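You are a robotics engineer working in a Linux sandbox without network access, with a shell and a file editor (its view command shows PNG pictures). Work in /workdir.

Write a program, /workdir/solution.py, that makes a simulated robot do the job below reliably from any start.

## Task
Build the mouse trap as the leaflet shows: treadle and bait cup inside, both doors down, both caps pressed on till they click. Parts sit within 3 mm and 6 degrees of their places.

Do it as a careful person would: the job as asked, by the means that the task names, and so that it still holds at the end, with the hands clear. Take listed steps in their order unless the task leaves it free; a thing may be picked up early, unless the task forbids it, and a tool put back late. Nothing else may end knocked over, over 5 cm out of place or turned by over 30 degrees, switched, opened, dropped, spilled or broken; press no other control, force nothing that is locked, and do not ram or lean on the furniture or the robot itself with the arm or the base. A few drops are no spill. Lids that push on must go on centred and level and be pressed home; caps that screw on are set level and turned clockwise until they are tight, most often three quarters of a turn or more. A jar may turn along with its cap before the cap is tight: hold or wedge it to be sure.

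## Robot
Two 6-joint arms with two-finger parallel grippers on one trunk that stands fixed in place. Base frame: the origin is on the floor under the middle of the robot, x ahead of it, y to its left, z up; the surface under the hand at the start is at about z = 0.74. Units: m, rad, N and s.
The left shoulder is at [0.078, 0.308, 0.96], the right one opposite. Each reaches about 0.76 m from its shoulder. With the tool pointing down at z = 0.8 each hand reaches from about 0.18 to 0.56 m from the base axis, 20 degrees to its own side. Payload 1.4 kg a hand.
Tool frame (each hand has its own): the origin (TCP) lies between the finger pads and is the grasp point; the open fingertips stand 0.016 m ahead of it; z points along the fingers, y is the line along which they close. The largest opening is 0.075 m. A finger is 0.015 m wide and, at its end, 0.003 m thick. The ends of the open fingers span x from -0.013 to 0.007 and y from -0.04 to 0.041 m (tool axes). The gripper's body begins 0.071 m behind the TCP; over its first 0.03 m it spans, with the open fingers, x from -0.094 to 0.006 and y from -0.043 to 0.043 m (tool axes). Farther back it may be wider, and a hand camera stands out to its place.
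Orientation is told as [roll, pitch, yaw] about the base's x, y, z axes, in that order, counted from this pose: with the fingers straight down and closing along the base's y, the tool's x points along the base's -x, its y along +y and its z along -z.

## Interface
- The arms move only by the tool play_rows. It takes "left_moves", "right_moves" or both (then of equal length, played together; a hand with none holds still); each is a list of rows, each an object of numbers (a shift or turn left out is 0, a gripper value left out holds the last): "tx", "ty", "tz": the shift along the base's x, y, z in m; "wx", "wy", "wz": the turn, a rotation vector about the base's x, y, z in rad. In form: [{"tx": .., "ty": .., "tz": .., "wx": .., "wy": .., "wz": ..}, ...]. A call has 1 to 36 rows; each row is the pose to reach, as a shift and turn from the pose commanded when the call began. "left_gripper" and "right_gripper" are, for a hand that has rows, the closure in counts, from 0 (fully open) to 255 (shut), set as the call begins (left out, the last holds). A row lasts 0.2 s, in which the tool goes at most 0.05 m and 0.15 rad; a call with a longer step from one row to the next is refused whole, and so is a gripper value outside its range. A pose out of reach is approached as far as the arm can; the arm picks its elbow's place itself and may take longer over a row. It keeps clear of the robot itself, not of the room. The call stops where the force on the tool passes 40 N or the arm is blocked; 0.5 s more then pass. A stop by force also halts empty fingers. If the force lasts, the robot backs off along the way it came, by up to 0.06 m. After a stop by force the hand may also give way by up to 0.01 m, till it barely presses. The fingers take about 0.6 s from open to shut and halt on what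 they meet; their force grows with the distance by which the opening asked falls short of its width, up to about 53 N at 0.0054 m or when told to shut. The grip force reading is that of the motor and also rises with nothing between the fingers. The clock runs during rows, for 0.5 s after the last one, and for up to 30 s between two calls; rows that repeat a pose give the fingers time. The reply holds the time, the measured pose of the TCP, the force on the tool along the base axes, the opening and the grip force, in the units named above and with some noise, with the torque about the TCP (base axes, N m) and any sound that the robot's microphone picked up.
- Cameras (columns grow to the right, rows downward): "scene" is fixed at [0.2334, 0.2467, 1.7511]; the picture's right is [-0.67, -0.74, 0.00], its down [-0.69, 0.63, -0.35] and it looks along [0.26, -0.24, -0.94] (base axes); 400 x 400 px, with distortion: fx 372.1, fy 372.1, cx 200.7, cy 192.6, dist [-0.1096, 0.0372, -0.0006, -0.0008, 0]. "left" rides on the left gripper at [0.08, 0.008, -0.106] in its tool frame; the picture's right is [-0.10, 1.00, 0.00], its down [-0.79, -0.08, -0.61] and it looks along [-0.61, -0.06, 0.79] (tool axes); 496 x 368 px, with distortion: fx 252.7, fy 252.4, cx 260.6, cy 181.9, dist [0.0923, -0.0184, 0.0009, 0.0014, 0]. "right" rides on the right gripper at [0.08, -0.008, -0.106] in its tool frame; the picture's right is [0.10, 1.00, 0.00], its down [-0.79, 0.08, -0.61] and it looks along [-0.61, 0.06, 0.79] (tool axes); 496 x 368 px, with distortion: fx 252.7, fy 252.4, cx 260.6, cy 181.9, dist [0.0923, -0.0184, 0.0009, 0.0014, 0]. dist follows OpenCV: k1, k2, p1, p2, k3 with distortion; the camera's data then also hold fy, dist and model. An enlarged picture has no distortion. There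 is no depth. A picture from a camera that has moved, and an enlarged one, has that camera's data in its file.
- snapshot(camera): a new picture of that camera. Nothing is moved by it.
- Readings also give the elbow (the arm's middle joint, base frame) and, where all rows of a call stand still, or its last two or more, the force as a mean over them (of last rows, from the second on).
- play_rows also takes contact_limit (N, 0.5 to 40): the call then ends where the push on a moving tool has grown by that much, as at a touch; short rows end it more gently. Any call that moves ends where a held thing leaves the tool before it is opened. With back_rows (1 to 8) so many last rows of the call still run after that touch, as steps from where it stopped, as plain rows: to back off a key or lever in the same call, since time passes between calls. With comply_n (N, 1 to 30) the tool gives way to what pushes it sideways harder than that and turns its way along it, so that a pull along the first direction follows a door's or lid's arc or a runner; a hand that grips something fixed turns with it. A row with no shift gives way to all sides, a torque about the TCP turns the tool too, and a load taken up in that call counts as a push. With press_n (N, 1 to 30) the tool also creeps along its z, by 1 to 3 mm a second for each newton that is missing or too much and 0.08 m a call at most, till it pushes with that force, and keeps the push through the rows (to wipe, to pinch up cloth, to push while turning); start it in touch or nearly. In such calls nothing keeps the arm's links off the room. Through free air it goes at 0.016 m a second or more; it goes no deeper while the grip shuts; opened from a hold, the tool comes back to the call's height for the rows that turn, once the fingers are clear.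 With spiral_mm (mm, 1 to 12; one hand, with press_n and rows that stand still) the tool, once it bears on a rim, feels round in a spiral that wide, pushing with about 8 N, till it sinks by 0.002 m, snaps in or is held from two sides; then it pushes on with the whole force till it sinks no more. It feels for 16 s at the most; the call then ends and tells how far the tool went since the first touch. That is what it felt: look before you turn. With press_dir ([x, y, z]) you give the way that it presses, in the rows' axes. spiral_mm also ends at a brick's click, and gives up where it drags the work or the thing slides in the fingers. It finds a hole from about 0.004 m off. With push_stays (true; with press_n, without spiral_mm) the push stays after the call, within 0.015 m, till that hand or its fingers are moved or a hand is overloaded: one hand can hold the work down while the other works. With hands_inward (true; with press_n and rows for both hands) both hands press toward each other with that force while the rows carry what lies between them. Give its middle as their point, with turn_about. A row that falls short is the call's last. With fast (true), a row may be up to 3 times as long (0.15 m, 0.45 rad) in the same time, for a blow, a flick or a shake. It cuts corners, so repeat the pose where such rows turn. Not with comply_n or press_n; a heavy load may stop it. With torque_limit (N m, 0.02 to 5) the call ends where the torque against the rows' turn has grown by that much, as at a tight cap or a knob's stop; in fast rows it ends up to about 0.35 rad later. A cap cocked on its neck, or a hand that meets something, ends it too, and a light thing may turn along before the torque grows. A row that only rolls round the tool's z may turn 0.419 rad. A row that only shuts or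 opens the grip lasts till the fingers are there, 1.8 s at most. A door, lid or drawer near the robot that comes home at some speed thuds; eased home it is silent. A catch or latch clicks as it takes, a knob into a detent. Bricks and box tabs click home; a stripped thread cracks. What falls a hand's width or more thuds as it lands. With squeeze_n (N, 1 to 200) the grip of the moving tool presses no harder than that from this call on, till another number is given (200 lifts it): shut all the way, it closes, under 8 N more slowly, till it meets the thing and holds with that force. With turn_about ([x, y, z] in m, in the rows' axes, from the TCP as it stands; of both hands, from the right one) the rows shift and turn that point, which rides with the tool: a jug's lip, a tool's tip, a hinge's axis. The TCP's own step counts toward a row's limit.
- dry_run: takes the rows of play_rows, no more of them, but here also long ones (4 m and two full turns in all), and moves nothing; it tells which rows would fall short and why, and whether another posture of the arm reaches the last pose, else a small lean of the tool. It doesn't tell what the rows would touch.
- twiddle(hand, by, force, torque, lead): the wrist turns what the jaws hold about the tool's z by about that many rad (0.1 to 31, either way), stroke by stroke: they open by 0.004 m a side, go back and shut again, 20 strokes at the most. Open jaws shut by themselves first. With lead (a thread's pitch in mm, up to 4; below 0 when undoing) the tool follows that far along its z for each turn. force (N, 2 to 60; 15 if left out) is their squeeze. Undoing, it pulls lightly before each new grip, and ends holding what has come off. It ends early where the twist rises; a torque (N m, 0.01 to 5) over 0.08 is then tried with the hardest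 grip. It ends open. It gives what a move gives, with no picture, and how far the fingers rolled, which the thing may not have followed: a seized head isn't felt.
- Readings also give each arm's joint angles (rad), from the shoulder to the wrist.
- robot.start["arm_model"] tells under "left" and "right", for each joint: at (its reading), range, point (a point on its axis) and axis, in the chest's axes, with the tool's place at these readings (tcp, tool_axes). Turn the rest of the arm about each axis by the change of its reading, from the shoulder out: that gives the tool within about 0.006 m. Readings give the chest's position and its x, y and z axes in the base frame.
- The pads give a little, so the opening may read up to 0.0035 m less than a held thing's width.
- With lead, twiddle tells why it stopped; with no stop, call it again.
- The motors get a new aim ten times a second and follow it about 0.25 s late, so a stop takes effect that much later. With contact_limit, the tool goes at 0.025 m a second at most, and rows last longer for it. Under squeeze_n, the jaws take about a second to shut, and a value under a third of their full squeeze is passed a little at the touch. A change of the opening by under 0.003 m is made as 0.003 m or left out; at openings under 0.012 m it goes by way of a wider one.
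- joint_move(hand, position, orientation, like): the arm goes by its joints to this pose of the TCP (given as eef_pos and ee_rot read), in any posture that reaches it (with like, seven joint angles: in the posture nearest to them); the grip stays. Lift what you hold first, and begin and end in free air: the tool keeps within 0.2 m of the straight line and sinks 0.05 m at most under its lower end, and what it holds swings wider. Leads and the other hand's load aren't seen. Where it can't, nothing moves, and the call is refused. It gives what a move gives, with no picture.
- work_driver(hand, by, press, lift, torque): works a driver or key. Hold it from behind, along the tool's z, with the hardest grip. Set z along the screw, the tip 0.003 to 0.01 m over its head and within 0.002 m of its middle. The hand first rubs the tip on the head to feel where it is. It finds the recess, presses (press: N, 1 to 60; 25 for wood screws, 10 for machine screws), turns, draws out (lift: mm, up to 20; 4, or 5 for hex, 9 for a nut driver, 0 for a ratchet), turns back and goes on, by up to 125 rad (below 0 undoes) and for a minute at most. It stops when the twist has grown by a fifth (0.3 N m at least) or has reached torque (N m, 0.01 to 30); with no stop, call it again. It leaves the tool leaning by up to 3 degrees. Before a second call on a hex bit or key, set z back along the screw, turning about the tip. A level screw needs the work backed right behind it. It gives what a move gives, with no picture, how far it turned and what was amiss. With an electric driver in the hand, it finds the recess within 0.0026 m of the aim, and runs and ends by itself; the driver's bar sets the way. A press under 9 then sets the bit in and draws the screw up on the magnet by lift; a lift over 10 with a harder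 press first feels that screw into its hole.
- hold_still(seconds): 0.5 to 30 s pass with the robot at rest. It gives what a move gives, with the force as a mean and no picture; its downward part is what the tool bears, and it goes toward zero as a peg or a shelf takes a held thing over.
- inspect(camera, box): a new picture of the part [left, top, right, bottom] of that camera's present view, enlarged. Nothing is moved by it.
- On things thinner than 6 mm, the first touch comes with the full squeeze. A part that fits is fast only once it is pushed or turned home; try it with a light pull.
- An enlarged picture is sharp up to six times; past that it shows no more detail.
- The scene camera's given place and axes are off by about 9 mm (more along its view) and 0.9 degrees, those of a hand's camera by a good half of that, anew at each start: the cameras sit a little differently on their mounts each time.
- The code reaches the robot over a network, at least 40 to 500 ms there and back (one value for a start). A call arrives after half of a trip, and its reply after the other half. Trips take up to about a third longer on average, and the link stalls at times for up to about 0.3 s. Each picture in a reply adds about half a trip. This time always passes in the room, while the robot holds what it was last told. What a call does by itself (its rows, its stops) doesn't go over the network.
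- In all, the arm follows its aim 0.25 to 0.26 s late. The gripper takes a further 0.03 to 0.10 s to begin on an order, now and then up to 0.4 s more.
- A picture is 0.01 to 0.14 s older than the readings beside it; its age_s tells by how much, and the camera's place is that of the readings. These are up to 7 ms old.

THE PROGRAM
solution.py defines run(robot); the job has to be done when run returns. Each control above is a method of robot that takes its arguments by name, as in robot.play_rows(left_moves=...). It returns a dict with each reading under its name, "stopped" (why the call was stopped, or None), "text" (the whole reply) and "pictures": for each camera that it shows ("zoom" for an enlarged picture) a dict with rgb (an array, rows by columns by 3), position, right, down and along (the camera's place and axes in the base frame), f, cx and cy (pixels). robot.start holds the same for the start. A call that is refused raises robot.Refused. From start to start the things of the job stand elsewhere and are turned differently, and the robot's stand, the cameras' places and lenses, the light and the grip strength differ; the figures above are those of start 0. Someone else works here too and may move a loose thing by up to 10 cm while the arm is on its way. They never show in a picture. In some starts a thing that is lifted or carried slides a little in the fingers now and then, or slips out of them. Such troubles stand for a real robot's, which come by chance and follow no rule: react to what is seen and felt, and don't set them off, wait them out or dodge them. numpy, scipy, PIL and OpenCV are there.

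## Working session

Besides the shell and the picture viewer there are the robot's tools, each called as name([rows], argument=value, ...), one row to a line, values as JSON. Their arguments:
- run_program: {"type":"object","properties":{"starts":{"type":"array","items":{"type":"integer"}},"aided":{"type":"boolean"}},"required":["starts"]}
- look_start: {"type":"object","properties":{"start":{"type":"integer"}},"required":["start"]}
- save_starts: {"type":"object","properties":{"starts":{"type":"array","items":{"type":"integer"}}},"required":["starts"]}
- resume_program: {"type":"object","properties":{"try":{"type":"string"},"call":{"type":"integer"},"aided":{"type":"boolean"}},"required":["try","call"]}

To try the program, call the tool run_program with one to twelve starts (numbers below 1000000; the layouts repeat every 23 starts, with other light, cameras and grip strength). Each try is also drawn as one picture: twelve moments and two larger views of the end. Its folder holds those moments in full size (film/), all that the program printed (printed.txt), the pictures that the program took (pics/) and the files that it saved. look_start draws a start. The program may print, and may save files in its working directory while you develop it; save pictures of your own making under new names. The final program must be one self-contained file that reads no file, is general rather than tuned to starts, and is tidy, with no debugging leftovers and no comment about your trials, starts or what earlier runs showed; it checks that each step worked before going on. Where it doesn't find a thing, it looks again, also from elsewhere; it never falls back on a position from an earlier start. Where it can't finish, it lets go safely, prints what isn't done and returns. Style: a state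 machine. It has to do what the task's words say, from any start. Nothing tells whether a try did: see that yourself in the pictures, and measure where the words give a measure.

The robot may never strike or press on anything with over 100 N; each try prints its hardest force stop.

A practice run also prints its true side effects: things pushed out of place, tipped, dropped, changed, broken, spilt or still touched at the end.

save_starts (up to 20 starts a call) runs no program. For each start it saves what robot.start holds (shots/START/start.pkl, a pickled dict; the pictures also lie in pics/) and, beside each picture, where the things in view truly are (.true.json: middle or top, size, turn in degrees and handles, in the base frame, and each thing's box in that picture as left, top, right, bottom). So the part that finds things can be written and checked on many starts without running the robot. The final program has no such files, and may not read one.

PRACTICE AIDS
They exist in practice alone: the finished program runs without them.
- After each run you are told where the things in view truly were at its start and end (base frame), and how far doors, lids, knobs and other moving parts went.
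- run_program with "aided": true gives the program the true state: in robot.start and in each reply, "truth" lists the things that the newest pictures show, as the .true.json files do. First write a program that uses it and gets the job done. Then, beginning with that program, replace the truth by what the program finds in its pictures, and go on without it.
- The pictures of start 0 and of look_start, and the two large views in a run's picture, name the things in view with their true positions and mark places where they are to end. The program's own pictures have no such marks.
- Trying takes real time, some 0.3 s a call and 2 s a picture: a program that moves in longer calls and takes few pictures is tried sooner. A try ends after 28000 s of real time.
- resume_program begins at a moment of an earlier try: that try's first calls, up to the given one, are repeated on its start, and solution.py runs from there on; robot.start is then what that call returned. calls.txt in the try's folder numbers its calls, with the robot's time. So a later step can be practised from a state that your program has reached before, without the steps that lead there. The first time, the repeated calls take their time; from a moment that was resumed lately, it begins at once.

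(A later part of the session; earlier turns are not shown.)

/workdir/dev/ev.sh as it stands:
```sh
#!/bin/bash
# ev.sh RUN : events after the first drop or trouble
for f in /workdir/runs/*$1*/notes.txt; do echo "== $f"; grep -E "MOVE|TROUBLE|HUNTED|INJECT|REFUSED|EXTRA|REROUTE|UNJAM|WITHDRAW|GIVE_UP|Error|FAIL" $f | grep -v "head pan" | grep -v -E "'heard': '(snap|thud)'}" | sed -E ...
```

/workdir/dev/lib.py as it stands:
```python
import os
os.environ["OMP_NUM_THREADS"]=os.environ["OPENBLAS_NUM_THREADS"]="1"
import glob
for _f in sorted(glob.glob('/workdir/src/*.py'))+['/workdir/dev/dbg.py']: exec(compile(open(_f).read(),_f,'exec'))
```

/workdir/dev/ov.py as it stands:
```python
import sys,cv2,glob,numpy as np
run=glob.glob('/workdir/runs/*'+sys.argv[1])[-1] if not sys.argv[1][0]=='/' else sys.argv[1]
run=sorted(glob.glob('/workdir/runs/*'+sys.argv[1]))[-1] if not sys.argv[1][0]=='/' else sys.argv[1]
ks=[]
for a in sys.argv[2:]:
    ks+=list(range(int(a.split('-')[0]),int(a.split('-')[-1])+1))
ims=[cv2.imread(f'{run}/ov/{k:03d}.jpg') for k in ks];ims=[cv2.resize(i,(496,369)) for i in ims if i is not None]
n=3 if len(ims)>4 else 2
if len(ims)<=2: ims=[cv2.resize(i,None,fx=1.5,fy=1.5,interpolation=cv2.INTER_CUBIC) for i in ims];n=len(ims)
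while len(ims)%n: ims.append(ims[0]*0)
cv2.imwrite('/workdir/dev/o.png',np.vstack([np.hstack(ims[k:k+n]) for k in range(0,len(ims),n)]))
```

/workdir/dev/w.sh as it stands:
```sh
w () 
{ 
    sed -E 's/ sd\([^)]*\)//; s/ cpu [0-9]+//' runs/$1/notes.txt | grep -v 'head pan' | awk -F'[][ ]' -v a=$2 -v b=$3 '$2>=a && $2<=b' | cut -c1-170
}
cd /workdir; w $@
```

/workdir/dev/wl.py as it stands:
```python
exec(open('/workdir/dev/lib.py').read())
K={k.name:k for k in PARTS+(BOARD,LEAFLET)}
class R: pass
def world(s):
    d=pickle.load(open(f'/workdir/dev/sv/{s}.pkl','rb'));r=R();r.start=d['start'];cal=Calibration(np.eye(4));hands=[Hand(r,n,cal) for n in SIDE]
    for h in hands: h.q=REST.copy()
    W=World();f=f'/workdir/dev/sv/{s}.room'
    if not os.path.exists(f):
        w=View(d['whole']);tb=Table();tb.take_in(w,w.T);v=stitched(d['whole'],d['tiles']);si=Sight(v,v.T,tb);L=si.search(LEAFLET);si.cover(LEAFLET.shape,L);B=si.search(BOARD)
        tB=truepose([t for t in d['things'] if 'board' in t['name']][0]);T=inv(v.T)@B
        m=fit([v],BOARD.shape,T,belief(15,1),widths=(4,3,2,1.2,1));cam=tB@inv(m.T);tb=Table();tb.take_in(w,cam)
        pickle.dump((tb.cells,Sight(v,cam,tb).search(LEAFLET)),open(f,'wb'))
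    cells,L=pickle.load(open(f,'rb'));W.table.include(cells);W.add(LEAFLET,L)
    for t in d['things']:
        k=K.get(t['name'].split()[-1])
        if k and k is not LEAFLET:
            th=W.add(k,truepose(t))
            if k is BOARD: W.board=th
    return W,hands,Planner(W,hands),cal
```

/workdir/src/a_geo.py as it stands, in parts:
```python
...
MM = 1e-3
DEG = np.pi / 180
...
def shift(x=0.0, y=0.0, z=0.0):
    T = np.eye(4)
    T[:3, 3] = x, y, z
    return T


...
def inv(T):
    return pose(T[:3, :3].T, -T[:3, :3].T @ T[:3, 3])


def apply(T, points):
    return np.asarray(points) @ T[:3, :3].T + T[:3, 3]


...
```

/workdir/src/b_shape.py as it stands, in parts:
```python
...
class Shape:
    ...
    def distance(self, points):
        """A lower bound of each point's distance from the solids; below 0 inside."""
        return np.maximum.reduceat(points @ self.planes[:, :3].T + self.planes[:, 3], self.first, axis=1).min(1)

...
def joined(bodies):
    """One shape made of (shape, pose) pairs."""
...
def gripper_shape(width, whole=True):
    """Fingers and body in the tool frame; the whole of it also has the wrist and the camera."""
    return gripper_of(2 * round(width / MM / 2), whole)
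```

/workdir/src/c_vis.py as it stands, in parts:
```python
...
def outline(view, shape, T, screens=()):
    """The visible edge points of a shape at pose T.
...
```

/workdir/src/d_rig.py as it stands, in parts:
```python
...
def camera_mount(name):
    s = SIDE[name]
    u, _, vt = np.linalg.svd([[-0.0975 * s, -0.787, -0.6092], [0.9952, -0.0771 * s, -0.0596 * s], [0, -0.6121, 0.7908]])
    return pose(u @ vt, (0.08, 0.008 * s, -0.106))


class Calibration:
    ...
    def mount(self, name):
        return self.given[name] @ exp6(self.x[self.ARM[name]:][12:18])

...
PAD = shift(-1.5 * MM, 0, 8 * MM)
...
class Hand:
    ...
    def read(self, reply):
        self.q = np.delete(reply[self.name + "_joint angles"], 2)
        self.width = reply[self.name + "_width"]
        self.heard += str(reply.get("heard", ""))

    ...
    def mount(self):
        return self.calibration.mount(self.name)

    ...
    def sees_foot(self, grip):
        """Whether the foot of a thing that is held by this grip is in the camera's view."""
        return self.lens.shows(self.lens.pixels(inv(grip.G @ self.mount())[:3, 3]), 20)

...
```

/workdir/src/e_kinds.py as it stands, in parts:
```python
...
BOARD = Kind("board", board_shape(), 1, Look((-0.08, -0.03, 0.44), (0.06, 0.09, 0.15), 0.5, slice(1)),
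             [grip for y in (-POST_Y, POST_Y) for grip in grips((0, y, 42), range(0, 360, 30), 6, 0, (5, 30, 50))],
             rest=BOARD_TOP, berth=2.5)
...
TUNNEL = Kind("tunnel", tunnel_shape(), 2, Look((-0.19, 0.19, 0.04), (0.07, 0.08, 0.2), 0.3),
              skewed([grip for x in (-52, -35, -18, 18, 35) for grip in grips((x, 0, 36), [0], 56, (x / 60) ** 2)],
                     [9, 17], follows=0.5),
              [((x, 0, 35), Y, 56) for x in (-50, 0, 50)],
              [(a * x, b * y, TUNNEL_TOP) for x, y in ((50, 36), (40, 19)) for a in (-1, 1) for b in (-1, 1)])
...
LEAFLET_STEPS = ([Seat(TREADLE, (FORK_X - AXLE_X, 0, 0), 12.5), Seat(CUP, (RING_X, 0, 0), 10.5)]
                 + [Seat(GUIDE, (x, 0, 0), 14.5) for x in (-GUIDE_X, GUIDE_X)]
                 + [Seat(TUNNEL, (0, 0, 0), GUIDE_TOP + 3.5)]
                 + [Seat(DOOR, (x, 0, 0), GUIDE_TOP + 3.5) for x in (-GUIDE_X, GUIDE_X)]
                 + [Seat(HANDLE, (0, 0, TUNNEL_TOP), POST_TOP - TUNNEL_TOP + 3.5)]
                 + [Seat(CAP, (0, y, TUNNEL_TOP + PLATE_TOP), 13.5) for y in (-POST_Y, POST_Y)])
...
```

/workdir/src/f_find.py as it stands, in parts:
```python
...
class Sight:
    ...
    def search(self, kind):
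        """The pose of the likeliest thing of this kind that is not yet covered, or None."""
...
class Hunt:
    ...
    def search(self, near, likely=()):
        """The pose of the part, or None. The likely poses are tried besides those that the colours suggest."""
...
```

```bash
cd /workdir/dev; ./ev.sh 034_start81 1 | cut -c1-120 | awk '{printf "%s; ", $0} END {print ""}' | cut -c1-2500; ./w.sh 034_start81 395 441 | cut -c1-150 | tail -32; cat ../src/d_rig.py | sed -n 95,256p
```

```text
== /workdir/runs/034_start81/notes.txt; [59] MOVE board right 30 w6 0.4 0.3 [0.5281 0.0461] -> [ 0.425 -0.075]; [93] MOVE cap right 12 w15 0.1 0.0 [ 0.516 -0.1233] -> [ 0.425 -0.375]; [129] MOVE treadle left 12 w4 0.0 0.0 [0.3951 0.212 ] -> [0.4 0.125]; [165] MOVE treadle right 24 w4 0.3 0.2 [0.3995 0.1264] -> seat; [211] MOVE cup left 24 w24 0.2 0.4 [0.5526 0.237 ] -> seat; [255] MOVE guide left 12 w16 0.0 0.3 [0.4767 0.4181] -> seat; [299] MOVE guide left 36 w16 0.7 1.2 [0.3932 0.2923] -> seat; [353] MOVE tunnel left 21 w56 1.9 0.0 [0.6198 0.3382] -> [0.525 0.325]; [392] MOVE tunnel left 36 w56 0.6 0.9 [0.5254 0.3258] -> seat; [461] UNJAM; [472] UNJAM; [518] UNJAM; [523] REROUTE; [541] UNJAM; [557] UNJAM; [600] UNJAM; [613] UNJAM; [658] UNJAM; [690] UNJAM; [704] UNJAM; [746] UNJAM; [757] UNJAM; [779] UNJAM; [779] TROUBLE the tunnel does not go into its place; [793] REROUTE; [811] UNJAM; [827] UNJAM; [874] UNJAM; [896] UNJAM; [906] UNJAM; [919] UNJAM; [929] UNJAM; [931] REROUTE; [947] MOVE tunnel left 24 w56 0.5 1.2 [0.5109 0.1991] -> seat; [1006] MOVE door right 24 w12 1.1 1.1 [ 0.5586 -0.2623] -> seat; [1068] MOVE door right 24 w12 1.1 1.9 [ 0.5592 -0.2048] -> seat; [1129] MOVE handle right 48 w13 2.9 2.5 [ 0.7298 -0.2269] -> [ 0.5 -0.375]; [1166] MOVE handle right 12 w13 0.0 0.1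 [ 0.5044 -0.3744] -> seat; [1214] MOVE cap right 12 w15 0.0 0.0 [ 0.4219 -0.376 ] -> seat; [1260] MOVE cap right 12 w15 0.0 0.1 [ 0.4277 -0.2326] -> seat; 
[396 613s]  loose #115 q0.83 n273 d(-0.41 1.07 -0.23 | 1.20 0.07 0.12) 
[396 613s] GRASP
[397 617s]  settle (1.18 -1.37 0.76 | -0.00 -0.01 0.06) looks 0
[398 617s]  loose #116 q0.73 n309 d(-2.68 -0.25 -0.18 | -0.64 0.84 0.00) 
[405 625s]  descend 0.3 (-1.15 1.22 0.34 | 0.11 0.11 -0.19) lags [0.8, -0.6, 0.6, 1.3, 0.8, 0.0, 1.8, 0.3] F [-0.9, -0.8, 1.0]
[406 627s]  grip 0.0 -> 55.2
[406 627s] LIFT
[408 629s]  held #117 q0.68 n272 d(1.00 0.08 -0.26 | 0.23 0.17 -0.51) w55.2 
[408 629s] CARRY
[410 637s]  board #118 q0.74 n740 d(0.02 0.71 -0.23 | 0.02 -0.07 0.06) 
[411 637s]  held #119 q0.65 n272 d(0.19 -0.05 -0.06 | 0.09 -0.23 0.04) w55.2 
[412 640s]  settle (-3.12 -1.92 -0.78 | 0.18 0.09 -0.11) looks 0
[414 640s]  held #120 q0.67 n271 d(0.19 -0.12 -0.11 | -0.03 -0.35 0.01) w55.2 
[414 640s]  board #121 q0.76 n1385 d(-0.01 -0.27 -0.99 | -0.16 -0.04 0.00) 
[414 640s]   off (2.41 -3.01 96.63 | -0.17 -0.01 -0.03) side 3.70 up 96.64 F [-0.4, -1.1, 1.1]
[414 640s] LINE_UP
[415 643s]  settle (0.82 0.03 2.77 | 0.09 0.09 0.28) looks 1
[417 643s]  held #122 q0.68 n273 d(0.07 -0.18 0.06 | -0.20 0.06 0.14) w55.2 
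[417 643s]  board #123 q0.74 n1302 d(0.32 0.70 -0.38 | -0.05 -0.22 -0.17) 
[417 643s]   off (-0.57 -0.35 83.89 | -0.17 0.70 0.05) side 0.91 up 83.89 F [-0.5, 0.1, 0.5]
[418 645s]  settle (0.02 -0.39 -0.18 | -0.23 0.17 -0.02) looks 2
[420 645s]  held #124 q0.67 n272 d(-0.09 -0.17 -0.09 | -0.10 -0.12 0.03) w55.2 
[420 645s]  board #125 q0.74 n1289 d(-0.36 -0.55 -1.20 | -0.15 -0.04 -0.17) 
[420 645s]   off (0.55 1.23 81.91 | 0.41 -0.14 0.11) side 1.66 up 81.91 F [1.1, 0.3, 0.4]
[421 648s]  settle (-0.16 -0.30 0.76 | -0.10 -0.16 0.17) looks 3
[423 648s]  held #126 q0.67 n271 d(-0.08 -0.13 -0.10 | -0.02 0.02 0.00) w55.2 
[423 648s]  board #127 q0.74 n1293 d(-0.13 0.05 -0.95 | -0.11 -0.04 -0.09) 
[423 648s]   off (0.26 -0.68 82.14 | 0.23 0.00 -0.15) side 0.79 up 82.14 F [0.1, -0.1, -0.5]
[423 648s] INSERT
        self.robot, self.name, self.calibration = robot, name, calibration
        self.lens = View(robot.start["pictures"][name])
        self.load = self.hold = self.held = self.gripped = None
        self.heard = ""
        self.read(robot.start)
        self.aim, self.looks = self.joints(), 0

    def read(self, reply):
        self.q = np.delete(reply[self.name + "_joint angles"], 2)
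        self.width = reply[self.name + "_width"]
        self.heard += str(reply.get("heard", ""))

    def dropped(self):
        return bool(self.load) and self.width < self.gripped / 2

    def bodies(self):
        """The gripper and its load, each as shape and pose in the tool frame."""
        return [(gripper_shape(self.width), np.eye(4))] + ([(self.load.shape, self.hold)] if self.load else [])

    def joints(self):
        return self.q + self.calibration.error(self.name, self.q)

    def tool(self):
        return forward(self.name, self.joints())

    def mount(self):
        return self.calibration.mount(self.name)

    def camera(self):
        return self.tool() @ self.mount()

    def aimed(self):
        return forward(self.name, self.aim)

    def as_read(self, q):
        """The tool pose that the robot reads when its joints truly stand at q."""
        return forward(self.name, q - self.calibration.error(self.name, q - self.calibration.error(self.name, q)))

    def allows(self, q):
        return within_limits(q, 0.1, 0.75) & within_limits(q - self.calibration.offsets(self.name), 0.1, 0.6)

    def strain(self, T):
        """How awkward tool poses are for this arm; infinite where it cannot take them."""
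        q = inverse(self.name, T)
        cost = ((np.maximum(1.3 - q[..., 2], 0) / 0.55) ** 2 + 0.5 * (q[..., 3] / 1.45) ** 8
                + 0.5 * (q[..., 4] - np.pi / 2) ** 2 + 0.7 * (q[..., 5] / 1.95) ** 6)
        return np.where(self.allows(q) & (T[..., 2, 2] < -0.3), cost, np.inf)

    def sees_foot(self, grip):
        """Whether the foot of a thing that is held by this grip is in the camera's view."""
        return self.lens.shows(self.lens.pixels(inv(grip.G @ self.mount())[:3, 3]), 20)

    def solve(self, T):
        q = inverse(self.name, T)
        if not within_limits(q - self.calibration.offsets(self.name), 0.02, 0.48):
            raise Trouble("a pose is out of reach")
        return q

    def play(self, aims, **options):
        """Aims at these joint angles, one row for each; tells whether all rows were played."""
        for k in range(0, len(aims), 36):
            start, rows = self.as_read(self.aim), []
            for T in map(self.as_read, aims[k:k + 36]):
                step = np.r_[T[:3, 3] - start[:3, 3], Rotation.from_matrix(T[:3, :3] @ start[:3, :3].T).as_rotvec()]
                rows.append(dict(zip(("tx", "ty", "tz", "wx", "wy", "wz"), step.tolist())))
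            reply = self.robot.play_rows(**{self.name + "_moves": rows}, **options)
            self.read(reply)
            whole = not reply["stopped"] and "as far as the arm can" not in reply["text"]
            self.aim = aims[k:k + 36][-1] if whole else self.joints()
            if self.dropped():
                raise Trouble(f"the {self.load.kind.name} has slipped out of the fingers")
            if not whole:
                return False
        return True

    def steps(self, way, stride, start=None):
        """The way through these joint angles, cut into rows that go no farther than stride."""
        if not np.isfinite(way).all():
            raise Trouble("a pose is out of reach")
        rows = [self.aim if start is None else start]
        for q in way:
            poses = forward(self.name, np.linspace(rows[-1], q, 7))
            longest = max(max(d / stride, a / min(0.12, 5 * stride)) for d, a in map(gap, poses, poses[1:]))
            rows += list(np.linspace(rows[-1], q, int(6 * longest) + 2)[1:])
        return rows[1:]

    def go(self, rows):
        if not self.play(rows):
            raise Trouble("the arm was stopped")

    def travel(self, way, stride):
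        self.aim, self.looks = self.joints(), 0
        self.go(self.steps(way, stride))

    def rise(self, height, onward=()):
        """Goes slowly straight up, then briskly along the onward joint angles."""
        heights = np.linspace(0, max(height, MM), int(max(height, 0) / (10 * MM)) + 2)[1:]
        rows = self.steps([inverse(self.name, shift(z=z) @ self.aimed()) for z in heights], 0.006)
        self.go(rows + self.steps(onward, 0.02, rows[-1]))

    def settle(self, T, via=()):
        """Comes to T from a little above, each joint always from the same side, so that friction acts alike."""
        if len(via):
            self.aim, self.looks = self.joints(), 0
        q = self.solve(T)
        up = 3 * (q - inverse(self.name, shift(z=-5 * MM) @ T))
        back = np.where(np.abs(up) > 0.016, up, np.where(up < -0.003, -0.016, 0.016))
        self.go(self.steps([*via, q + back], 0.015) + [q + back * k / 3 for k in (3, 2, 1, 0)])

    def reckon(self, moved, free=True):
        """Takes in a look that showed the work moved by so much. In free air it also tells where the arm rests."""
        aim = moved @ self.aimed()
        if free:
            self.looks = 1 if gap(aim, self.tool())[0] > 3 * MM else min(self.looks + 1, 3)
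            aim = blend(aim, self.tool(), 1 / self.looks)
        q = inverse(self.name, aim)
        self.aim = q if np.isfinite(q).all() else self.joints()

    def descend(self, T):
        """Goes straight down onto T in short steps till something holds it up; returns how far above T it ends."""
        height = max(self.aimed()[2, 3] - T[2, 3], 0)
        for z in np.linspace(height, 0, int(height / STEP) + 2):
            rows = self.steps([self.solve(shift(z=z) @ T)], STEP)
            if not self.play(rows + rows[-1:]) or self.tool()[2, 3] - T[2, 3] - z > STEP:
                break
        return self.tool()[2, 3] - T[2, 3]

    def glide(self, T):
        self.go(self.steps([self.solve(blend(self.aimed(), T, share)) for share in (0.33, 0.67, 1, 1)], STEP))

    def press(self, T, force):
        """Pushes straight down from tool pose T: each joint is aimed past it by what its spring then has to bear."""
        q = self.solve(T)
        heights = (forward(self.name, np.vstack([q, q + 1e-5 * np.eye(6)])) @ PAD)[:, 2, 3]
        rows = self.steps([q - force * (heights[1:] - heights[0]) / 1e-5 / STIFFNESS], 0.003)
        return self.play(rows + rows[-1:] * 2)

    def relax(self):
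        """Takes back the part of the command that only presses on something."""
        self.play(self.steps([self.joints()], 0.003))

    def grip(self, width, squeeze=200):
        counts = round(255 * (1 - np.clip(width, 0, OPEN) / OPEN))
        self.play([self.aim] * 7, squeeze_n=squeeze, **{self.name + "_gripper": counts})

    def take(self, thing, hold):
        self.load, self.gripped, self.heard, thing.stand, thing.quality = thing, self.width, "", None, 0.0
        self.trust(hold, 1.2, 0.7)

    def trust(self, hold, mm, degrees):
        self.hold, self.held = hold, (hold, in_fingers(hold, mm, degrees))

    def picture(self, points=None, margin=0):
        """A picture that frames these world points with a margin in pixels, or else the whole view."""
        size = self.lens.size
        middle, span = size / 2, size
        if points is not None:
            uv = np.clip(self.lens.pixels(apply(inv(self.camera()), points)), 0, size)
            span = size * np.clip(((np.ptp(uv, axis=0) + 2 * margin) / size).max(), 0.42, 1)
            middle = np.clip((uv.min(0) + uv.max(0)) / 2, span / 2, size - span / 2)
        box = np.r_[middle - span / 2, middle + span / 2].round().astype(int).tolist()
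        return View(self.robot.inspect(camera=self.name, box=box)["pictures"]["zoom"])
```

```bash
cd /workdir/dev; python ov.py 034_start81 126-131; cat a.txt
```

```text
(no output)
```

View /workdir/dev/o.png

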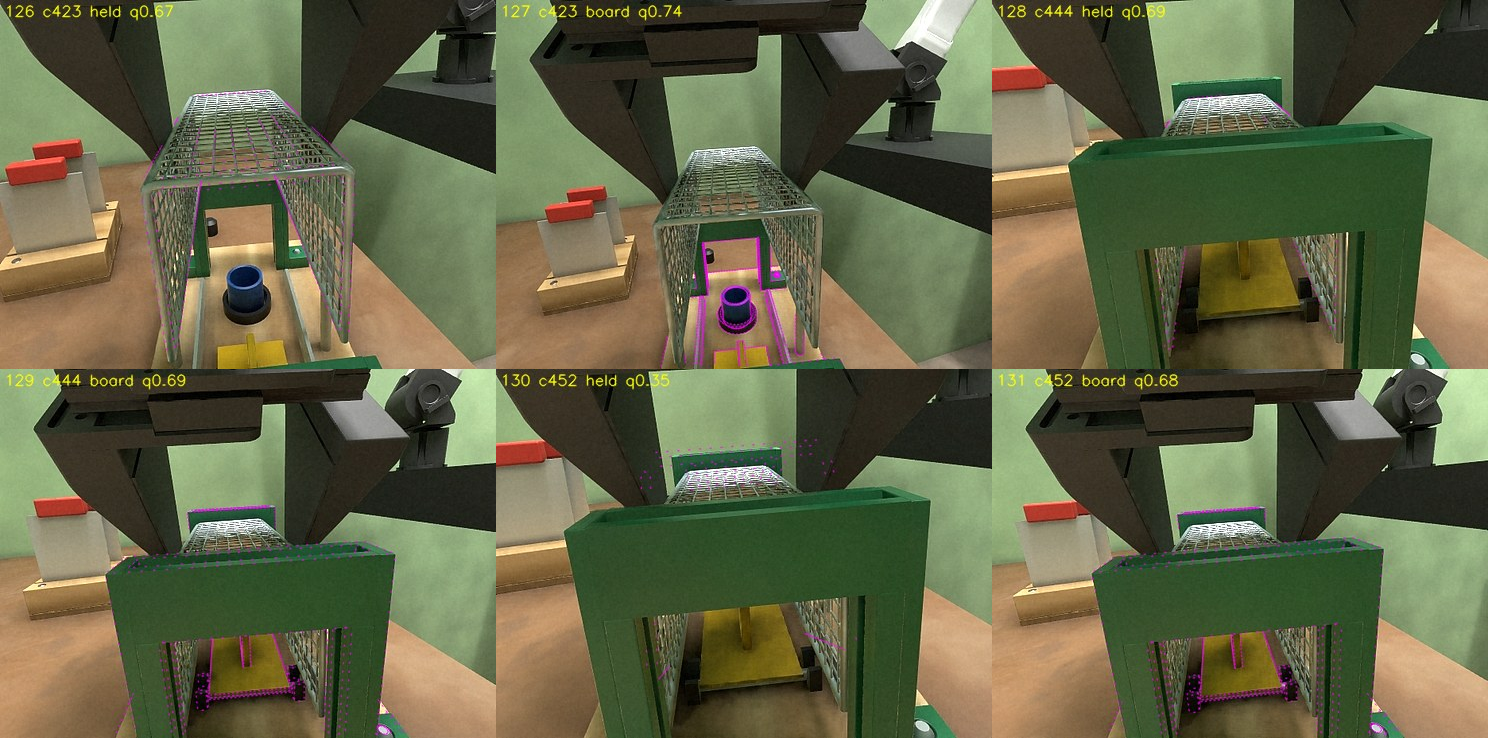

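```bash
cd /workdir/dev; cat > t29.py <<'E'
exec(open('/workdir/dev/wl.py').read())
asm=joined([(BOARD.shape,np.eye(4))]+[(s.kind.shape,s.T) for s in LEAFLET_STEPS[:4]])
g=gripper_shape(0.075)
for grip in TUNNEL.grips:
    if grip.after is grip and abs(grip.G[2,1])<0.01:
        P=apply(grip.G,g.skin);d=asm.distance(P);k=np.argmin(d)
        lean=np.arcsin(grip.G[0,2])/DEG
        if lean>20 or lean<-20: print('x %.0f lean %.0f cost %.2f clear %.1f at'%((grip.G@PAD)[0,3]/MM,lean,grip.cost,d[k]/MM),(g.skin[k]/MM).round(0),'cam',(apply(grip.G,camera_mount('left')[:3,3])/MM).round(0))
E
python t29.py; grep -n "def gripper_shape" -A32 ../src/b_shape.py; grep -h "MOVE tunnel.*seat" ../runs/03[0-9]*/notes.txt | awk '{print $7,$10,$11}' | sort | uniq -c | head -40
```

```text
x -52 lean -36 cost 1.96 clear -1.8 at [-94. -35. -90.] cam [-51.   8. 185.]
x -52 lean 24 cost 0.91 clear 1.6 at [  6. -38. -30.] cam [-173.    8.  118.]
x -52 lean 36 cost 1.24 clear 1.6 at [ -1. -38. -30.] cam [-185.    8.   92.]
x -52 lean 46 cost 1.65 clear 1.6 at [ -9. -38. -30.] cam [-191.    8.   68.]
x -52 lean 54 cost 2.07 clear 1.6 at [-12. -38. -30.] cam [-192.    8.   48.]
x -52 lean 62 cost 2.57 clear 1.6 at [-16. -38. -30.] cam [-191.    8.   29.]
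x -35 lean -36 cost 1.55 clear -1.8 at [-94. -35. -56.] cam [-34.   8. 185.]
x -35 lean 24 cost 0.50 clear 9.7 at [  6. -38. -40.] cam [-156.    8.  118.]
x -35 lean 36 cost 0.83 clear 3.0 at [  6. -38. -37.] cam [-168.    8.   92.]
x -35 lean 46 cost 1.24 clear 1.6 at [  6. -38. -44.] cam [-174.    8.   68.]
x -35 lean 54 cost 1.66 clear 1.6 at [ -1. -38. -47.] cam [-175.    8.   48.]
x -35 lean 62 cost 2.16 clear 1.6 at [ -9. -38. -47.] cam [-174.    8.   29.]
x -18 lean -36 cost 1.30 clear -1.6 at [-19. -44.  -0.] cam [-17.   8. 185.]
x -18 lean 24 cost 0.25 clear -0.1 at [-27. -45.  -8.] cam [-139.    8.  118.]
x -18 lean 36 cost 0.58 clear 4.9 at [-27. -45.  -8.] cam [-151.    8.   92.]
x -18 lean 46 cost 0.99 clear 5.4 at [  6. -38. -50.] cam [-157.    8.   68.]
x -18 lean 54 cost 1.41 clear 0.2 at [  7. -35. -56.] cam [-158.    8.   48.]
x -18 lean 62 cost 1.91 clear -1.8 at [  7. -35. -56.] cam [-157.    8.   29.]
x 18 lean -36 cost 1.30 clear 1.6 at [-57. -38. -33.] cam [ 19.   8. 185.]
x 18 lean 24 cost 0.25 clear 0.3 at [  6. -42. -11.] cam [-103.    8.  118.]
x 18 lean 36 cost 0.58 clear -1.6 at [  6. -42. -11.] cam [-115.    8.   92.]
x 18 lean 46 cost 0.99 clear -1.1 at [  6. -42. -11.] cam [-121.    8.   68.]
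x 18 lean 54 cost 1.41 clear -0.7 at [  6. -45.  -7.] cam [-122.    8.   48.]
x 18 lean 62 cost 1.91 clear -0.7 at [  6. -45.  -7.] cam [-121.    8.   29.]
x 35 lean -36 cost 1.55 clear 1.6 at [-42. -38. -23.] cam [ 36.   8. 185.]
x 35 lean 24 cost 0.50 clear 10.1 at [  6.  42. -30.] cam [-86.   8. 118.]
x 35 lean 36 cost 0.83 clear 3.4 at [  6. -42. -30.] cam [-98.   8.  92.]
x 35 lean 46 cost 1.24 clear -0.5 at [  6. -42. -30.] cam [-104.    8.   68.]
x 35 lean 54 cost 1.66 clear -1.6 at [  6. -42. -30.] cam [-105.    8.   48.]
x 35 lean 62 cost 2.16 clear -1.0 at [  34.  -14. -110.] cam [-104.    8.   29.]
323:def gripper_shape(width, whole=True):
324-    """Fingers and body in the tool frame; the whole of it also has the wrist and the camera."""
325-    return gripper_of(2 * round(width / MM / 2), whole)
      3 12 0.4 0.4
      1 12 0.4 0.6
      1 12 0.4 0.7
      1 12 0.5 0.4
      1 12 1.2 0.4
      1 24 0.5 0.5
      1 24 0.5 1.2
      2 36 0.6 0.9
      1 36 0.6 1.0
      2 36 0.7 0.6
      2 36 0.7 0.7
      1 36 0.7 1.0
      1 36 1.5 0.7
      1 36 1.8 0.8
      1 46 1.0 1.2
```

```bash
cd /workdir/dev; cat > jams.py <<'E'
import glob,re,sys,collections
res=collections.defaultdict(list)
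for f in sorted(glob.glob('/workdir/runs/0[2-9]*/notes.txt')):
    if int(f.split('/')[3][:3])<int(sys.argv[1]): continue
    cur=None
    for l in open(f):
        m=re.search(r'MOVE (\w+) (\w+) lean (\d+) w(\d+) cost (\S+) (\S+).*-> (.*)',l)
        if m:
            cur=[0] if m[7].startswith('seat') else None
            if cur: res[m[1],int(m[3]),int(m[4])].append(cur)
        elif cur and 'UNJAM' in l: cur[0]+=1
for k in sorted(res):
    v=[c[0] for c in res[k]]
    if sum(v) or k[0]=='tunnel': print(k,len(v),[x for x in v if x])
E
python jams.py 24; cat a.txt
```

```text
('door', 24, 12) 22 [3]
('door', 36, 39) 4 [1]
('guide', 24, 16) 11 [1]
('guide', 36, 16) 13 [1]
('handle', 12, 13) 15 [1]
('treadle', 24, 4) 25 [1, 2]
('tunnel', 0, 56) 1 []
('tunnel', 12, 56) 9 []
('tunnel', 21, 56) 1 []
('tunnel', 24, 56) 4 [3]
('tunnel', 29, 56) 1 [2]
('tunnel', 36, 56) 13 [7, 20]
('tunnel', 39, 56) 1 []
('tunnel', 46, 56) 1 []
```

```bash
cd /workdir/dev; for f in ../runs/02[4-9]*/notes.txt ../runs/03*/notes.txt; do awk -v f=$f '/MOVE/{if(t&&t~/lean (2|3|4)/)print substr(f,9,14),t,"jams",j,d; t=""; j=0;d=""} /MOVE tunnel.*seat/{t=$4" lean "$6" "$9" "$10} /UNJAM/{j++} / descend/{if(t&&length(d)<60)d=d" "$4}' $f; done; cat a.txt; ps aux | grep t12 | head -2
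```

```text
agent    11930  0.0  0.0   4320  2684 ?        S    19:12   0:00 grep t12
```

```bash
cd /workdir/dev; python - <<'E'
import glob,re
for f in sorted(glob.glob('/workdir/runs/0[2-9]*/notes.txt')):
    if int(f.split('/')[3][:3])<24: continue
    cur=None
    for l in list(open(f))+['MOVE end']:
        if 'MOVE' in l:
            if cur: print(f.split('/')[3],*cur[:1],'jams',cur[1],' '.join(cur[2][:12]))
            m=re.search(r'MOVE tunnel (\w+ lean [234]\d) w\d+ cost (\S+ \S+).*-> seat',l);cur=m and [l.split()[0]+' '+m[1]+' '+m[2],0,[]]
        elif cur and 'UNJAM' in l: cur[1]+=1
        elif cur and ' descend' in l: cur[2].append(l.split()[3])
E
```

```text
026_start60 [720 left lean 36 1.5 0.7 jams 0 1.0
026_start60 [802 left lean 24 0.5 0.7 jams 3 0.2 10.3 10.1 10.0 3.6
026_start61 [308 left lean 21 1.7 0.4 jams 0 -0.3
026_start62 [339 left lean 24 0.5 0.7 jams 0 0.4 4.6
026_start63 [303 left lean 36 0.8 0.8 jams 0 -1.4 2.8
026_start65 [381 right lean 36 0.7 0.7 jams 0 -0.4 2.4
026_start66 [273 left lean 39 2.4 1.0 jams 0 0.1
026_start66 [314 left lean 29 2.2 1.5 jams 2 -0.2 10.0 9.8 10.2
033_start78 [356 left lean 36 0.7 0.7 jams 0 0.1 7.1 5.5
033_start79 [257 right lean 36 0.7 0.6 jams 0 
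033_start79 [312 right lean 36 0.7 0.6 jams 0 -0.5 2.0
033_start80 [451 left lean 36 0.7 0.7 jams 0 1.4 9.5 5.0
034_start68 [313 left lean 36 1.8 0.8 jams 7 -1.0 5.8 7.7 9.6 81.1 77.2 76.1 76.9 81.9 81.4 21.5
034_start71 [346 right lean 36 0.6 0.9 jams 0 0.4 9.0 3.2
034_start73 [304 left lean 36 0.6 1.0 jams 0 
034_start73 [311 left lean 46 1.0 1.2 jams 0 
034_start73 [315 left lean 36 0.7 1.0 jams 0 -1.1 1.6
034_start81 [392 left lean 36 0.6 0.9 jams 20 0.3 10.7 10.3 13.6 75.9 10.2 12.3 10.2 81.7 80.6 9.4 13.2
034_start81 [947 left lean 24 0.5 1.2 jams 0 2.3 4.0
034_start82 [342 left lean 24 0.5 0.5 jams 0 -0.9 3.1
034_start83 [355 left lean 36 1.5 0.7 jams 0 0.2 3.2
```

```bash
cd /workdir/dev; sed -n 183,300p ../src/b_shape.py; grep -n "^STEP\|STIFFNESS\|STEP =" ../src/*.py | head; cat a.txt
```

```text
    s.lathe((RING_X, 0, 0), Z, [(16.4, 0), (16.4, 7)], solid=False)
    s.circle((RING_X, 0, 7), Z, 13.9)
    return s.done()


def treadle_shape():
    s = Shape(2.0, YELLOW)
    s.box((-26, 26), (-19, 19), (4, 5.5))
    s.box((-10, 12), (-2, 2), (5.5, 28), 0.6)
    s.box((20, 25), (-10, 10), (0, 4), weight=0)
    s.cue = GREY
    s.lathe((AXLE_X, -22, 2), Y, [(2, 0), (2, 44)])
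    return s.done()


def cup_shape():
    s = Shape(2.0, GREY)
    s.lathe((0, 0, 0), Z, [(11, 0), (12, 1.2), (12, 23.8)])
    s.circle((0, 0, 23.8), Z, 9.9)
    return s.done()


def guide_shape():
    s = Shape(3.0, GREEN)
    for b in (-1, 1):
        s.box((-8, 8), (b * 32.2, b * 36.4), (0, GUIDE_TOP))
        s.box((-8, 8), (b * 36.4, b * 52), (0, 9.6))
        s.circle((0, b * 44, 9.6), Z, 3.4)
        s.box((b * 4.2, b * 8), (-26.2, 26.2), (57.8, GUIDE_TOP))
        for a in (-1, 1):
            s.box((a * 4.2, a * 8), (b * 26.2, b * 32.2), (0, GUIDE_TOP))
    return s.done()


def tunnel_shape():
    s = Shape(3.0, GREY)
    x, y, z, r = 68.8, 26.7, 58.3, 1.25
    s.box((-70, 70), (-28, 28), (56.8, TUNNEL_TOP), weight=0)
    for b in (-1, 1):
        s.box((-70, 70), (b * 25.3, b * 28), (0, TUNNEL_TOP), weight=0)
        s.rod((3 - x, b * y, z - 0.3), (x - 3, b * y, z - 0.3), r, 0.5)
        s.rod((3 - x, b * y, r), (x - 3, b * y, r), r, 0.5)
        s.rod((b * x, 3 - y, z), (b * x, y - 3, z), r, 2)
        for a in (-1, 1):
            s.rod((a * x, b * y, 3), (a * x, b * y, z - 3), r, 1.2)
    s.step = MESH
    for k in np.arange(-10, 11):
        s.wire((k * MESH, -2.5 * MESH, 58.55), (k * MESH, 2.5 * MESH, 58.55), X)
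    for k in np.arange(-2.5, 3):
        s.wire((-10 * MESH, k * MESH, 58.55), (10 * MESH, k * MESH, 58.55), Y)
    s.step = 3.0
    for b in (-1, 1):
        s.wire((b * (x + MESH), 3 - y, z), (b * (x + MESH), y - 3, z), X, -2)
    return s.done(depth=1.3)


def door_shape():
    s = Shape(3.0, GREY)
    s.box((-1.05, 1.05), (-31, 31), (0, 88), weight=0.6)
    s.cue, s.step = RED, 2.0
    s.box((-5.95, 5.95), (-19.7, 19.7), (86.6, 102), 1.3)
    return s.done()


def handle_shape():
    s = Shape(2.5, GREY)
    s.box((-9, 9), (-53, 53), (0, PLATE_TOP))
    for b in (-1, 1):
        s.circle((0, b * POST_Y, PLATE_TOP), Z, 3.76)
        s.rod((0, b * 22, 5), (0, b * 22, 26.5), 1.9)
        s.lathe((0, b * 22, PLATE_TOP), Z, [(1.9, 0), (1.9, 28)], seen=False)
    s.cue = PLAIN
    s.lathe((0, -17, 31.9), Y, [(6.45, 0), (6.45, 34)])
    return s.done()


def cap_shape():
    s = Shape(1.5, BLACK)
    s.lathe((0, 0, 0), Z, [(7.5, 0), (7.5, 13), (4, 16)])
    return s.done()


def rack_shape():
    """The part of the rack that is round one door, in that door's frame."""
    s = Shape()
    s.box((-28, 28), (-44, 44), (-6, 25), weight=0)
    return s.done()


def leaflet_shape():
    """The sheet leans back towards +y on a stand; the origin is under the middle of the two."""
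    s = Shape(12.0)
    sheet = [(-210, -96.5, 2), (210, -96.5, 2), (210, 52, 263), (-210, 52, 263)]
    face = unit(np.array([0, -261, 148.5]))
    s.block([corner - depth * face for corner in sheet for depth in (0, 1)], weight=0)
    s.block([(x, y, z) for x in (-205, 205) for y, z in [(-90, 0), (55, 258), (96.5, 0)]], weight=0)
    for a, b in zip(sheet, sheet[1:] + sheet[:1]):
        s.edge(a, b, face, unit(np.cross(np.subtract(b, a), face)) - 0.9 * face)
    return s.done(depth=100)


def frame_shape():
    """The robot's cross bar, its mast and the feet of its arms, in the base frame."""
    s = Shape()
    s.box((-80, 161), (-435, 435), (797, 861), weight=0)
    s.box((-50, 10), (-30, 30), (861, 1500), weight=0)
    for b in (-1, 1):
        s.lathe((60, b * 300, 861), Z, [(45, 0), (45, 130)], seen=False)
    return s.done()


def finger_outline(width):
    """The edges of both fingers that the hand's own camera sees, in the tool frame."""
    s = Shape(1.5, BLACK)
    w = width / MM / 2
    for b in (-1, 1):
        near = [(6.13, b * (w + 2.82), 15.7), (6.35, b * (w + 7.53), -11.1), (6.68, b * (w + 14.29), -28)]
        far = [(-4.68, b * w, 16.1), (-17.2, b * w, 2), (-32.63, b * (w + 1.05), -15)]
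../src/d_rig.py:70:OPEN, STEP = 75 * MM, 4.5 * MM
../src/d_rig.py:73:STIFFNESS = np.array([400, 450, 300, 40, 40, 40])
../src/d_rig.py:229:        rows = self.steps([q - force * (heights[1:] - heights[0]) / 1e-5 / STIFFNESS], 0.003)
```

```bash
cd /workdir/dev; ./ev.sh 034_start82 | head -20; ./ev.sh 034_start69 | head; cat a.txt
```

```text
== /workdir/runs/034_start82/notes.txt
[323] REROUTE
[342] MOVE tunnel left 24 w56 0.5 0.5 [0.6002 0.3999] -> seat
[401] MOVE door right 12 w39 0.5 0.4 [ 0.5106 -0.2064] -> seat
[491] board #144 q0.00 n0 FAIL
[491] TROUBLE the board is not seen
[503] REROUTE
[507] board #146 q0.49 n2 FAIL
[507] TROUBLE the board is not seen
[518] REROUTE
[522] board #148 q0.96 n5 FAIL
[522] TROUBLE the board is not seen
[533] REROUTE
[555] board #151 q0.80 n28 FAIL
[567] board #152 q0.00 n0 FAIL
[579] board #153 q0.00 n0 FAIL
[589] HUNTED 1 door [(134, 0.72), (134, 0.72)] at [ 0.512 -0.264 0.744] up [0. 0. 1.] low 3.8
[589] MOVE door right 36 w12 1.8 2.9 [ 0.5116 -0.2638] -> seat
[650] MOVE handle right 12 w13 0.0 0.4 [ 0.3656 -0.2447] -> seat
== /workdir/runs/034_start69/notes.txt
[276] TROUBLE the guide has slipped out of the fingers
[335] HUNTED 1 guide [(317, 0.72), (317, 0.72)] at [0.429 0.118 0.743] up [0. 0. 1.] low 3.1
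[335] MOVE guide left 24 w16 0.2 0.5 [0.4293 0.1179] -> seat
[372] UNJAM
[400] MOVE tunnel left 12 w56 1.2 0.4 [0.5745 0.3129] -> seat
[457] MOVE door right 0 w39 1.6 0.4 [ 0.5488 -0.2768] -> seat
[543] board #151 q0.78 n7 FAIL
[543] TROUBLE the board is not seen
[557] REROUTE
```

```bash
cd /workdir/dev; ./w.sh 034_start82 460 536 | cut -c1-130 | grep -v settle; python ov.py 034_start82 142-149
```

```text
[460 724s]  descend 2.8 (0.38 -0.60 2.82 | -0.13 0.31 0.05) lags [0.6, 1.7, 1.5, 3.0, 1.1, 1.8, 3.1, 2.8] F [0.4, 1.0, 4.4]
[462 724s]  held #136 q0.47 n99 d(-38.90 -0.36 7.24 | -0.06 14.17 -0.23) w38.9 
[462 724s]  board #137 q0.73 n930 d(0.44 -0.06 -0.55 | 0.23 -0.11 -0.04) 
[462 724s]   off (-0.40 -0.37 -2.05 | 0.27 1.90 -0.17) side 0.63 up -2.05 F [0.4, 1.0, 4.4]
[462 724s] RELEASE
[463 727s]  forget door
[464 730s]  grip 49.2 -> 48.9
[465 732s] CHECK
[467 732s]  board #138 q0.70 n1436 d(0.75 -0.38 0.11 | 0.09 -0.06 0.05) 
[467 732s]  built door #139 q0.68 n115 d(0.93 0.06 0.82 | 0.11 -1.49 0.07) ok
[468 738s] PLAN
[468 738s] MOVE door right lean 36 w39 cost 1.3 1.1 [ 0.5118 -0.263 ] -> seat
[468 738s] APPROACH
[469 753s]  grip 58.2 -> 57.8
[472 757s]  loose #140 q0.81 n76 d(0.98 -0.20 -0.20 | -0.46 -0.44 0.40) 
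[472 757s] GRASP
[474 760s]  loose #141 q0.77 n119 d(-4.30 -1.02 -0.53 | 0.11 1.82 1.06) 
[476 762s]  loose #142 q0.78 n121 d(-0.15 0.12 -0.74 | 0.17 1.79 -0.14) 
[486 773s]  descend -0.0 (-0.23 -0.13 -0.01 | 0.17 -0.23 0.08) lags [1.1, 0.3, 0.4, 0.3, 0.9, 0.4, 0.6, -0.0] F [1.7, -1.7, 0.4]
[487 775s]  grip 0.0 -> 38.9
[487 775s] LIFT
[489 778s]  held #143 q0.84 n118 d(1.70 0.12 -0.17 | 0.11 -0.76 0.14) w38.9 
[489 778s] CARRY
[491 785s]  board #144 q0.00 n0 d(0.00 0.00 0.00 | 0.00 0.00 0.00) FAIL
[491 785s] TROUBLE the board is not seen
[491 785s] RECOVER
[491 785s] FIND_BOARD
[503 792s]  scene board 
[503 792s] REROUTE
[504 792s]  held #145 q0.64 n107 d(34.11 1.06 4.49 | 0.56 -20.98 0.79) w38.9 
[504 792s] CARRY
[507 807s]  board #146 q0.49 n2 d(1.68 0.01 -0.17 | 0.02 -0.03 0.18) FAIL
[507 807s] TROUBLE the board is not seen
[507 807s] RECOVER
[507 807s] FIND_BOARD
[518 811s]  scene board 
[518 811s] REROUTE
[519 811s]  held #147 q0.76 n119 d(-0.24 0.01 -0.06 | -0.02 0.05 0.20) w38.9 
[519 811s] CARRY
[522 825s]  board #148 q0.96 n5 d(1.10 1.37 -0.10 | 0.02 -0.02 -0.16) FAIL
[522 825s] TROUBLE the board is not seen
[522 825s] RECOVER
[522 825s] FIND_BOARD
[533 828s]  scene board 
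[533 828s] REROUTE
[534 828s]  held #149 q0.75 n119 d(-0.34 0.03 -0.06 | 0.00 0.09 0.08) w38.9 
[534 828s] CARRY
[535 841s] SET_DOWN
```

View /workdir/dev/o.png

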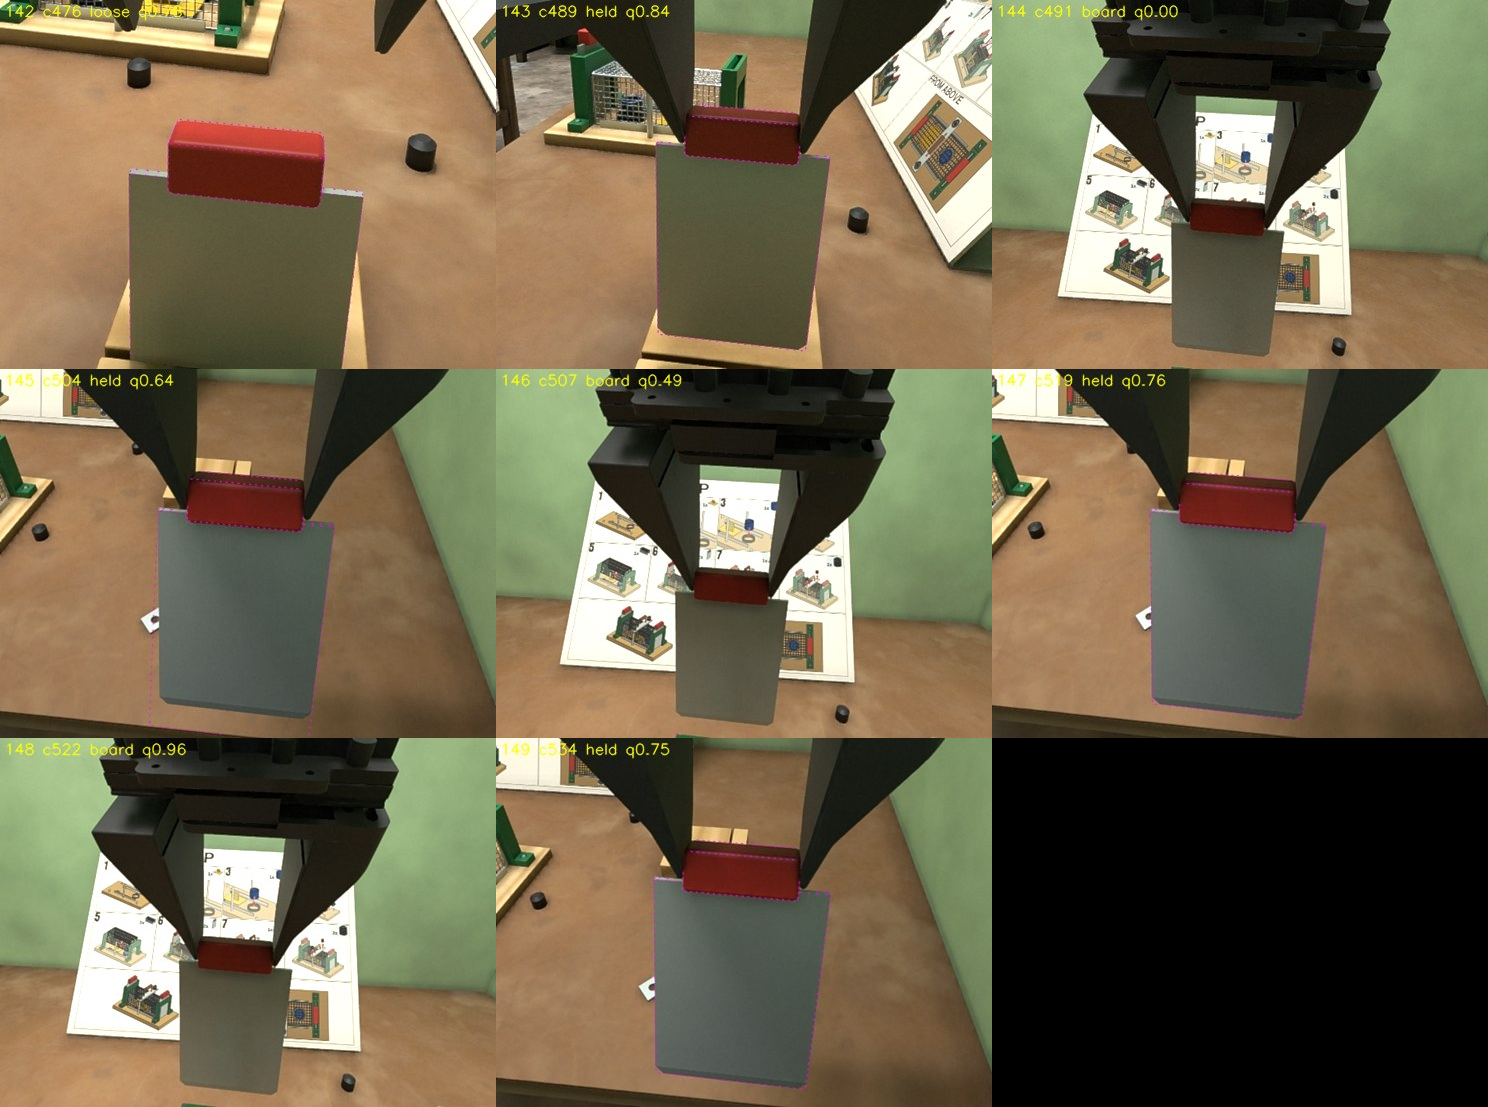

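```bash
cd /workdir/dev; grep -n "^def outline" -A26 ../src/c_vis.py; cat > t29.py <<'E'
exec(open('/workdir/dev/wl.py').read())
W,hands,P,cal=world(3);h=hands[0]
for idx in (5,7,8,4,2):
  seat=LEAFLET_STEPS[idx];kind=seat.kind
  asm=joined([(BOARD.shape,np.eye(4))]+[(s.kind.shape,s.T) for s in LEAFLET_STEPS[:idx]])
  for grip in kind.grips:
    if grip.after is grip and h.sees_foot(grip) and grip.cost<1.6:
      row=[]
      for R in kind.turns[[0,len(kind.turns)//2]]:
        for z in (seat.gate,seat.gate+0.015,seat.gate+0.03):
            L=shift(z=z)@seat.T@R;back=inv(L@grip.G@h.mount())
            row.append(len(outline(h.lens,asm,back,[(kind.shape,back@L,0.5*MM),(gripper_shape(grip.width,False),inv(h.mount()),MM)])[0]))
      if min(row)<150: print(kind.name,'w%.0f lean %.0f'%(grip.width/MM,np.arccos(-grip.G[2,2])/DEG),row)
E
python t29.py; cat a.txt
```

```text
68:def outline(view, shape, T, screens=()):
69-    """The visible edge points of a shape at pose T.
70-
71-    screens lists (shape, pose, grow) of what may hide it. Returns each point's index, place in the shape,
72-    pixel, normal in the picture and the colour cue that holds across it.
73-    """
74-    T, screens = view.at @ T, [(other, view.at @ at, grow) for other, at, grow in screens]
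75-    eye = inv(T)[:3, 3]
76-    P, facing, rim, side = shape.contour(eye)
77-    C = apply(T, P)
78-    uv = view.pixels(C)
79-    i = np.flatnonzero(facing & (C[:, 2] > 0.02) & view.shows(uv, 3))
80-    i = i[view.blind[uv[i, 1].astype(int), uv[i, 0].astype(int)] == 0]
81-    sharp = P + shape.radius * (shape.n1 + shape.n2)
82-    if shape.solids:
83-        i = i[~shape.hides(eye, sharp[i] + 0.5 * MM * unit(eye - sharp[i]), -shape.depth) | (shape.limb[i] == WIRE)]
84-    for other, at, grow in screens:
85-        back, rays = inv(at), unit(C[i])
86-        near = np.linalg.norm(np.cross(rays, apply(at, other.middle)), axis=1) < other.size / 2 + grow
87-        near[near] = other.hides(back[:3, 3], apply(back, C[i[near]] - (0.5 * MM + 2 * grow) * rays[near]), grow)
88-        i = i[~near]
89-    along = view.pixels(C[i] + 1e-4 * shape.tangent[i] @ T[:3, :3].T) - uv[i]
90-    long = np.linalg.norm(along, axis=1) > 0.25e-4 * view.f / C[i, 2]
91-    i, along = i[long], unit(along[long])
92-    normal = np.c_[along[:, 1], -along[:, 0]]
93-    outward = view.pixels(C[i] + 1e-4 * side[i] @ T[:3, :3].T) - uv[i]
94-    normal *= np.where((outward * normal).sum(1) < 0, -1, 1)[:, None]
door w12 lean 36 [214, 184, 158, 237, 179, 115]
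door w39 lean 36 [89, 125, 166, 569, 622, 626]
door w39 lean 24 [318, 278, 216, 169, 168, 143]
door w39 lean 36 [138, 148, 100, 69, 68, 11]
tunnel w56 lean 36 [29, 19, 16, 29, 19, 16]
tunnel w56 lean 36 [37, 24, 22, 37, 24, 22]
tunnel w56 lean 36 [71, 47, 34, 71, 47, 34]
tunnel w56 lean 15 [68, 57, 0, 68, 57, 0]
tunnel w56 lean 0 [16, 0, 0, 16, 0, 0]
tunnel w56 lean 12 [0, 0, 0, 0, 0, 0]
tunnel w56 lean 24 [40, 53, 30, 66, 38, 46]
tunnel w56 lean 36 [119, 56, 45, 119, 56, 45]
tunnel w56 lean 15 [65, 57, 0, 65, 57, 0]
tunnel w56 lean 0 [16, 0, 0, 16, 0, 0]
tunnel w56 lean 12 [0, 0, 0, 0, 0, 0]
tunnel w56 lean 24 [0, 0, 0, 0, 0, 0]
tunnel w56 lean 36 [2, 4, 1, 2, 4, 1]
```

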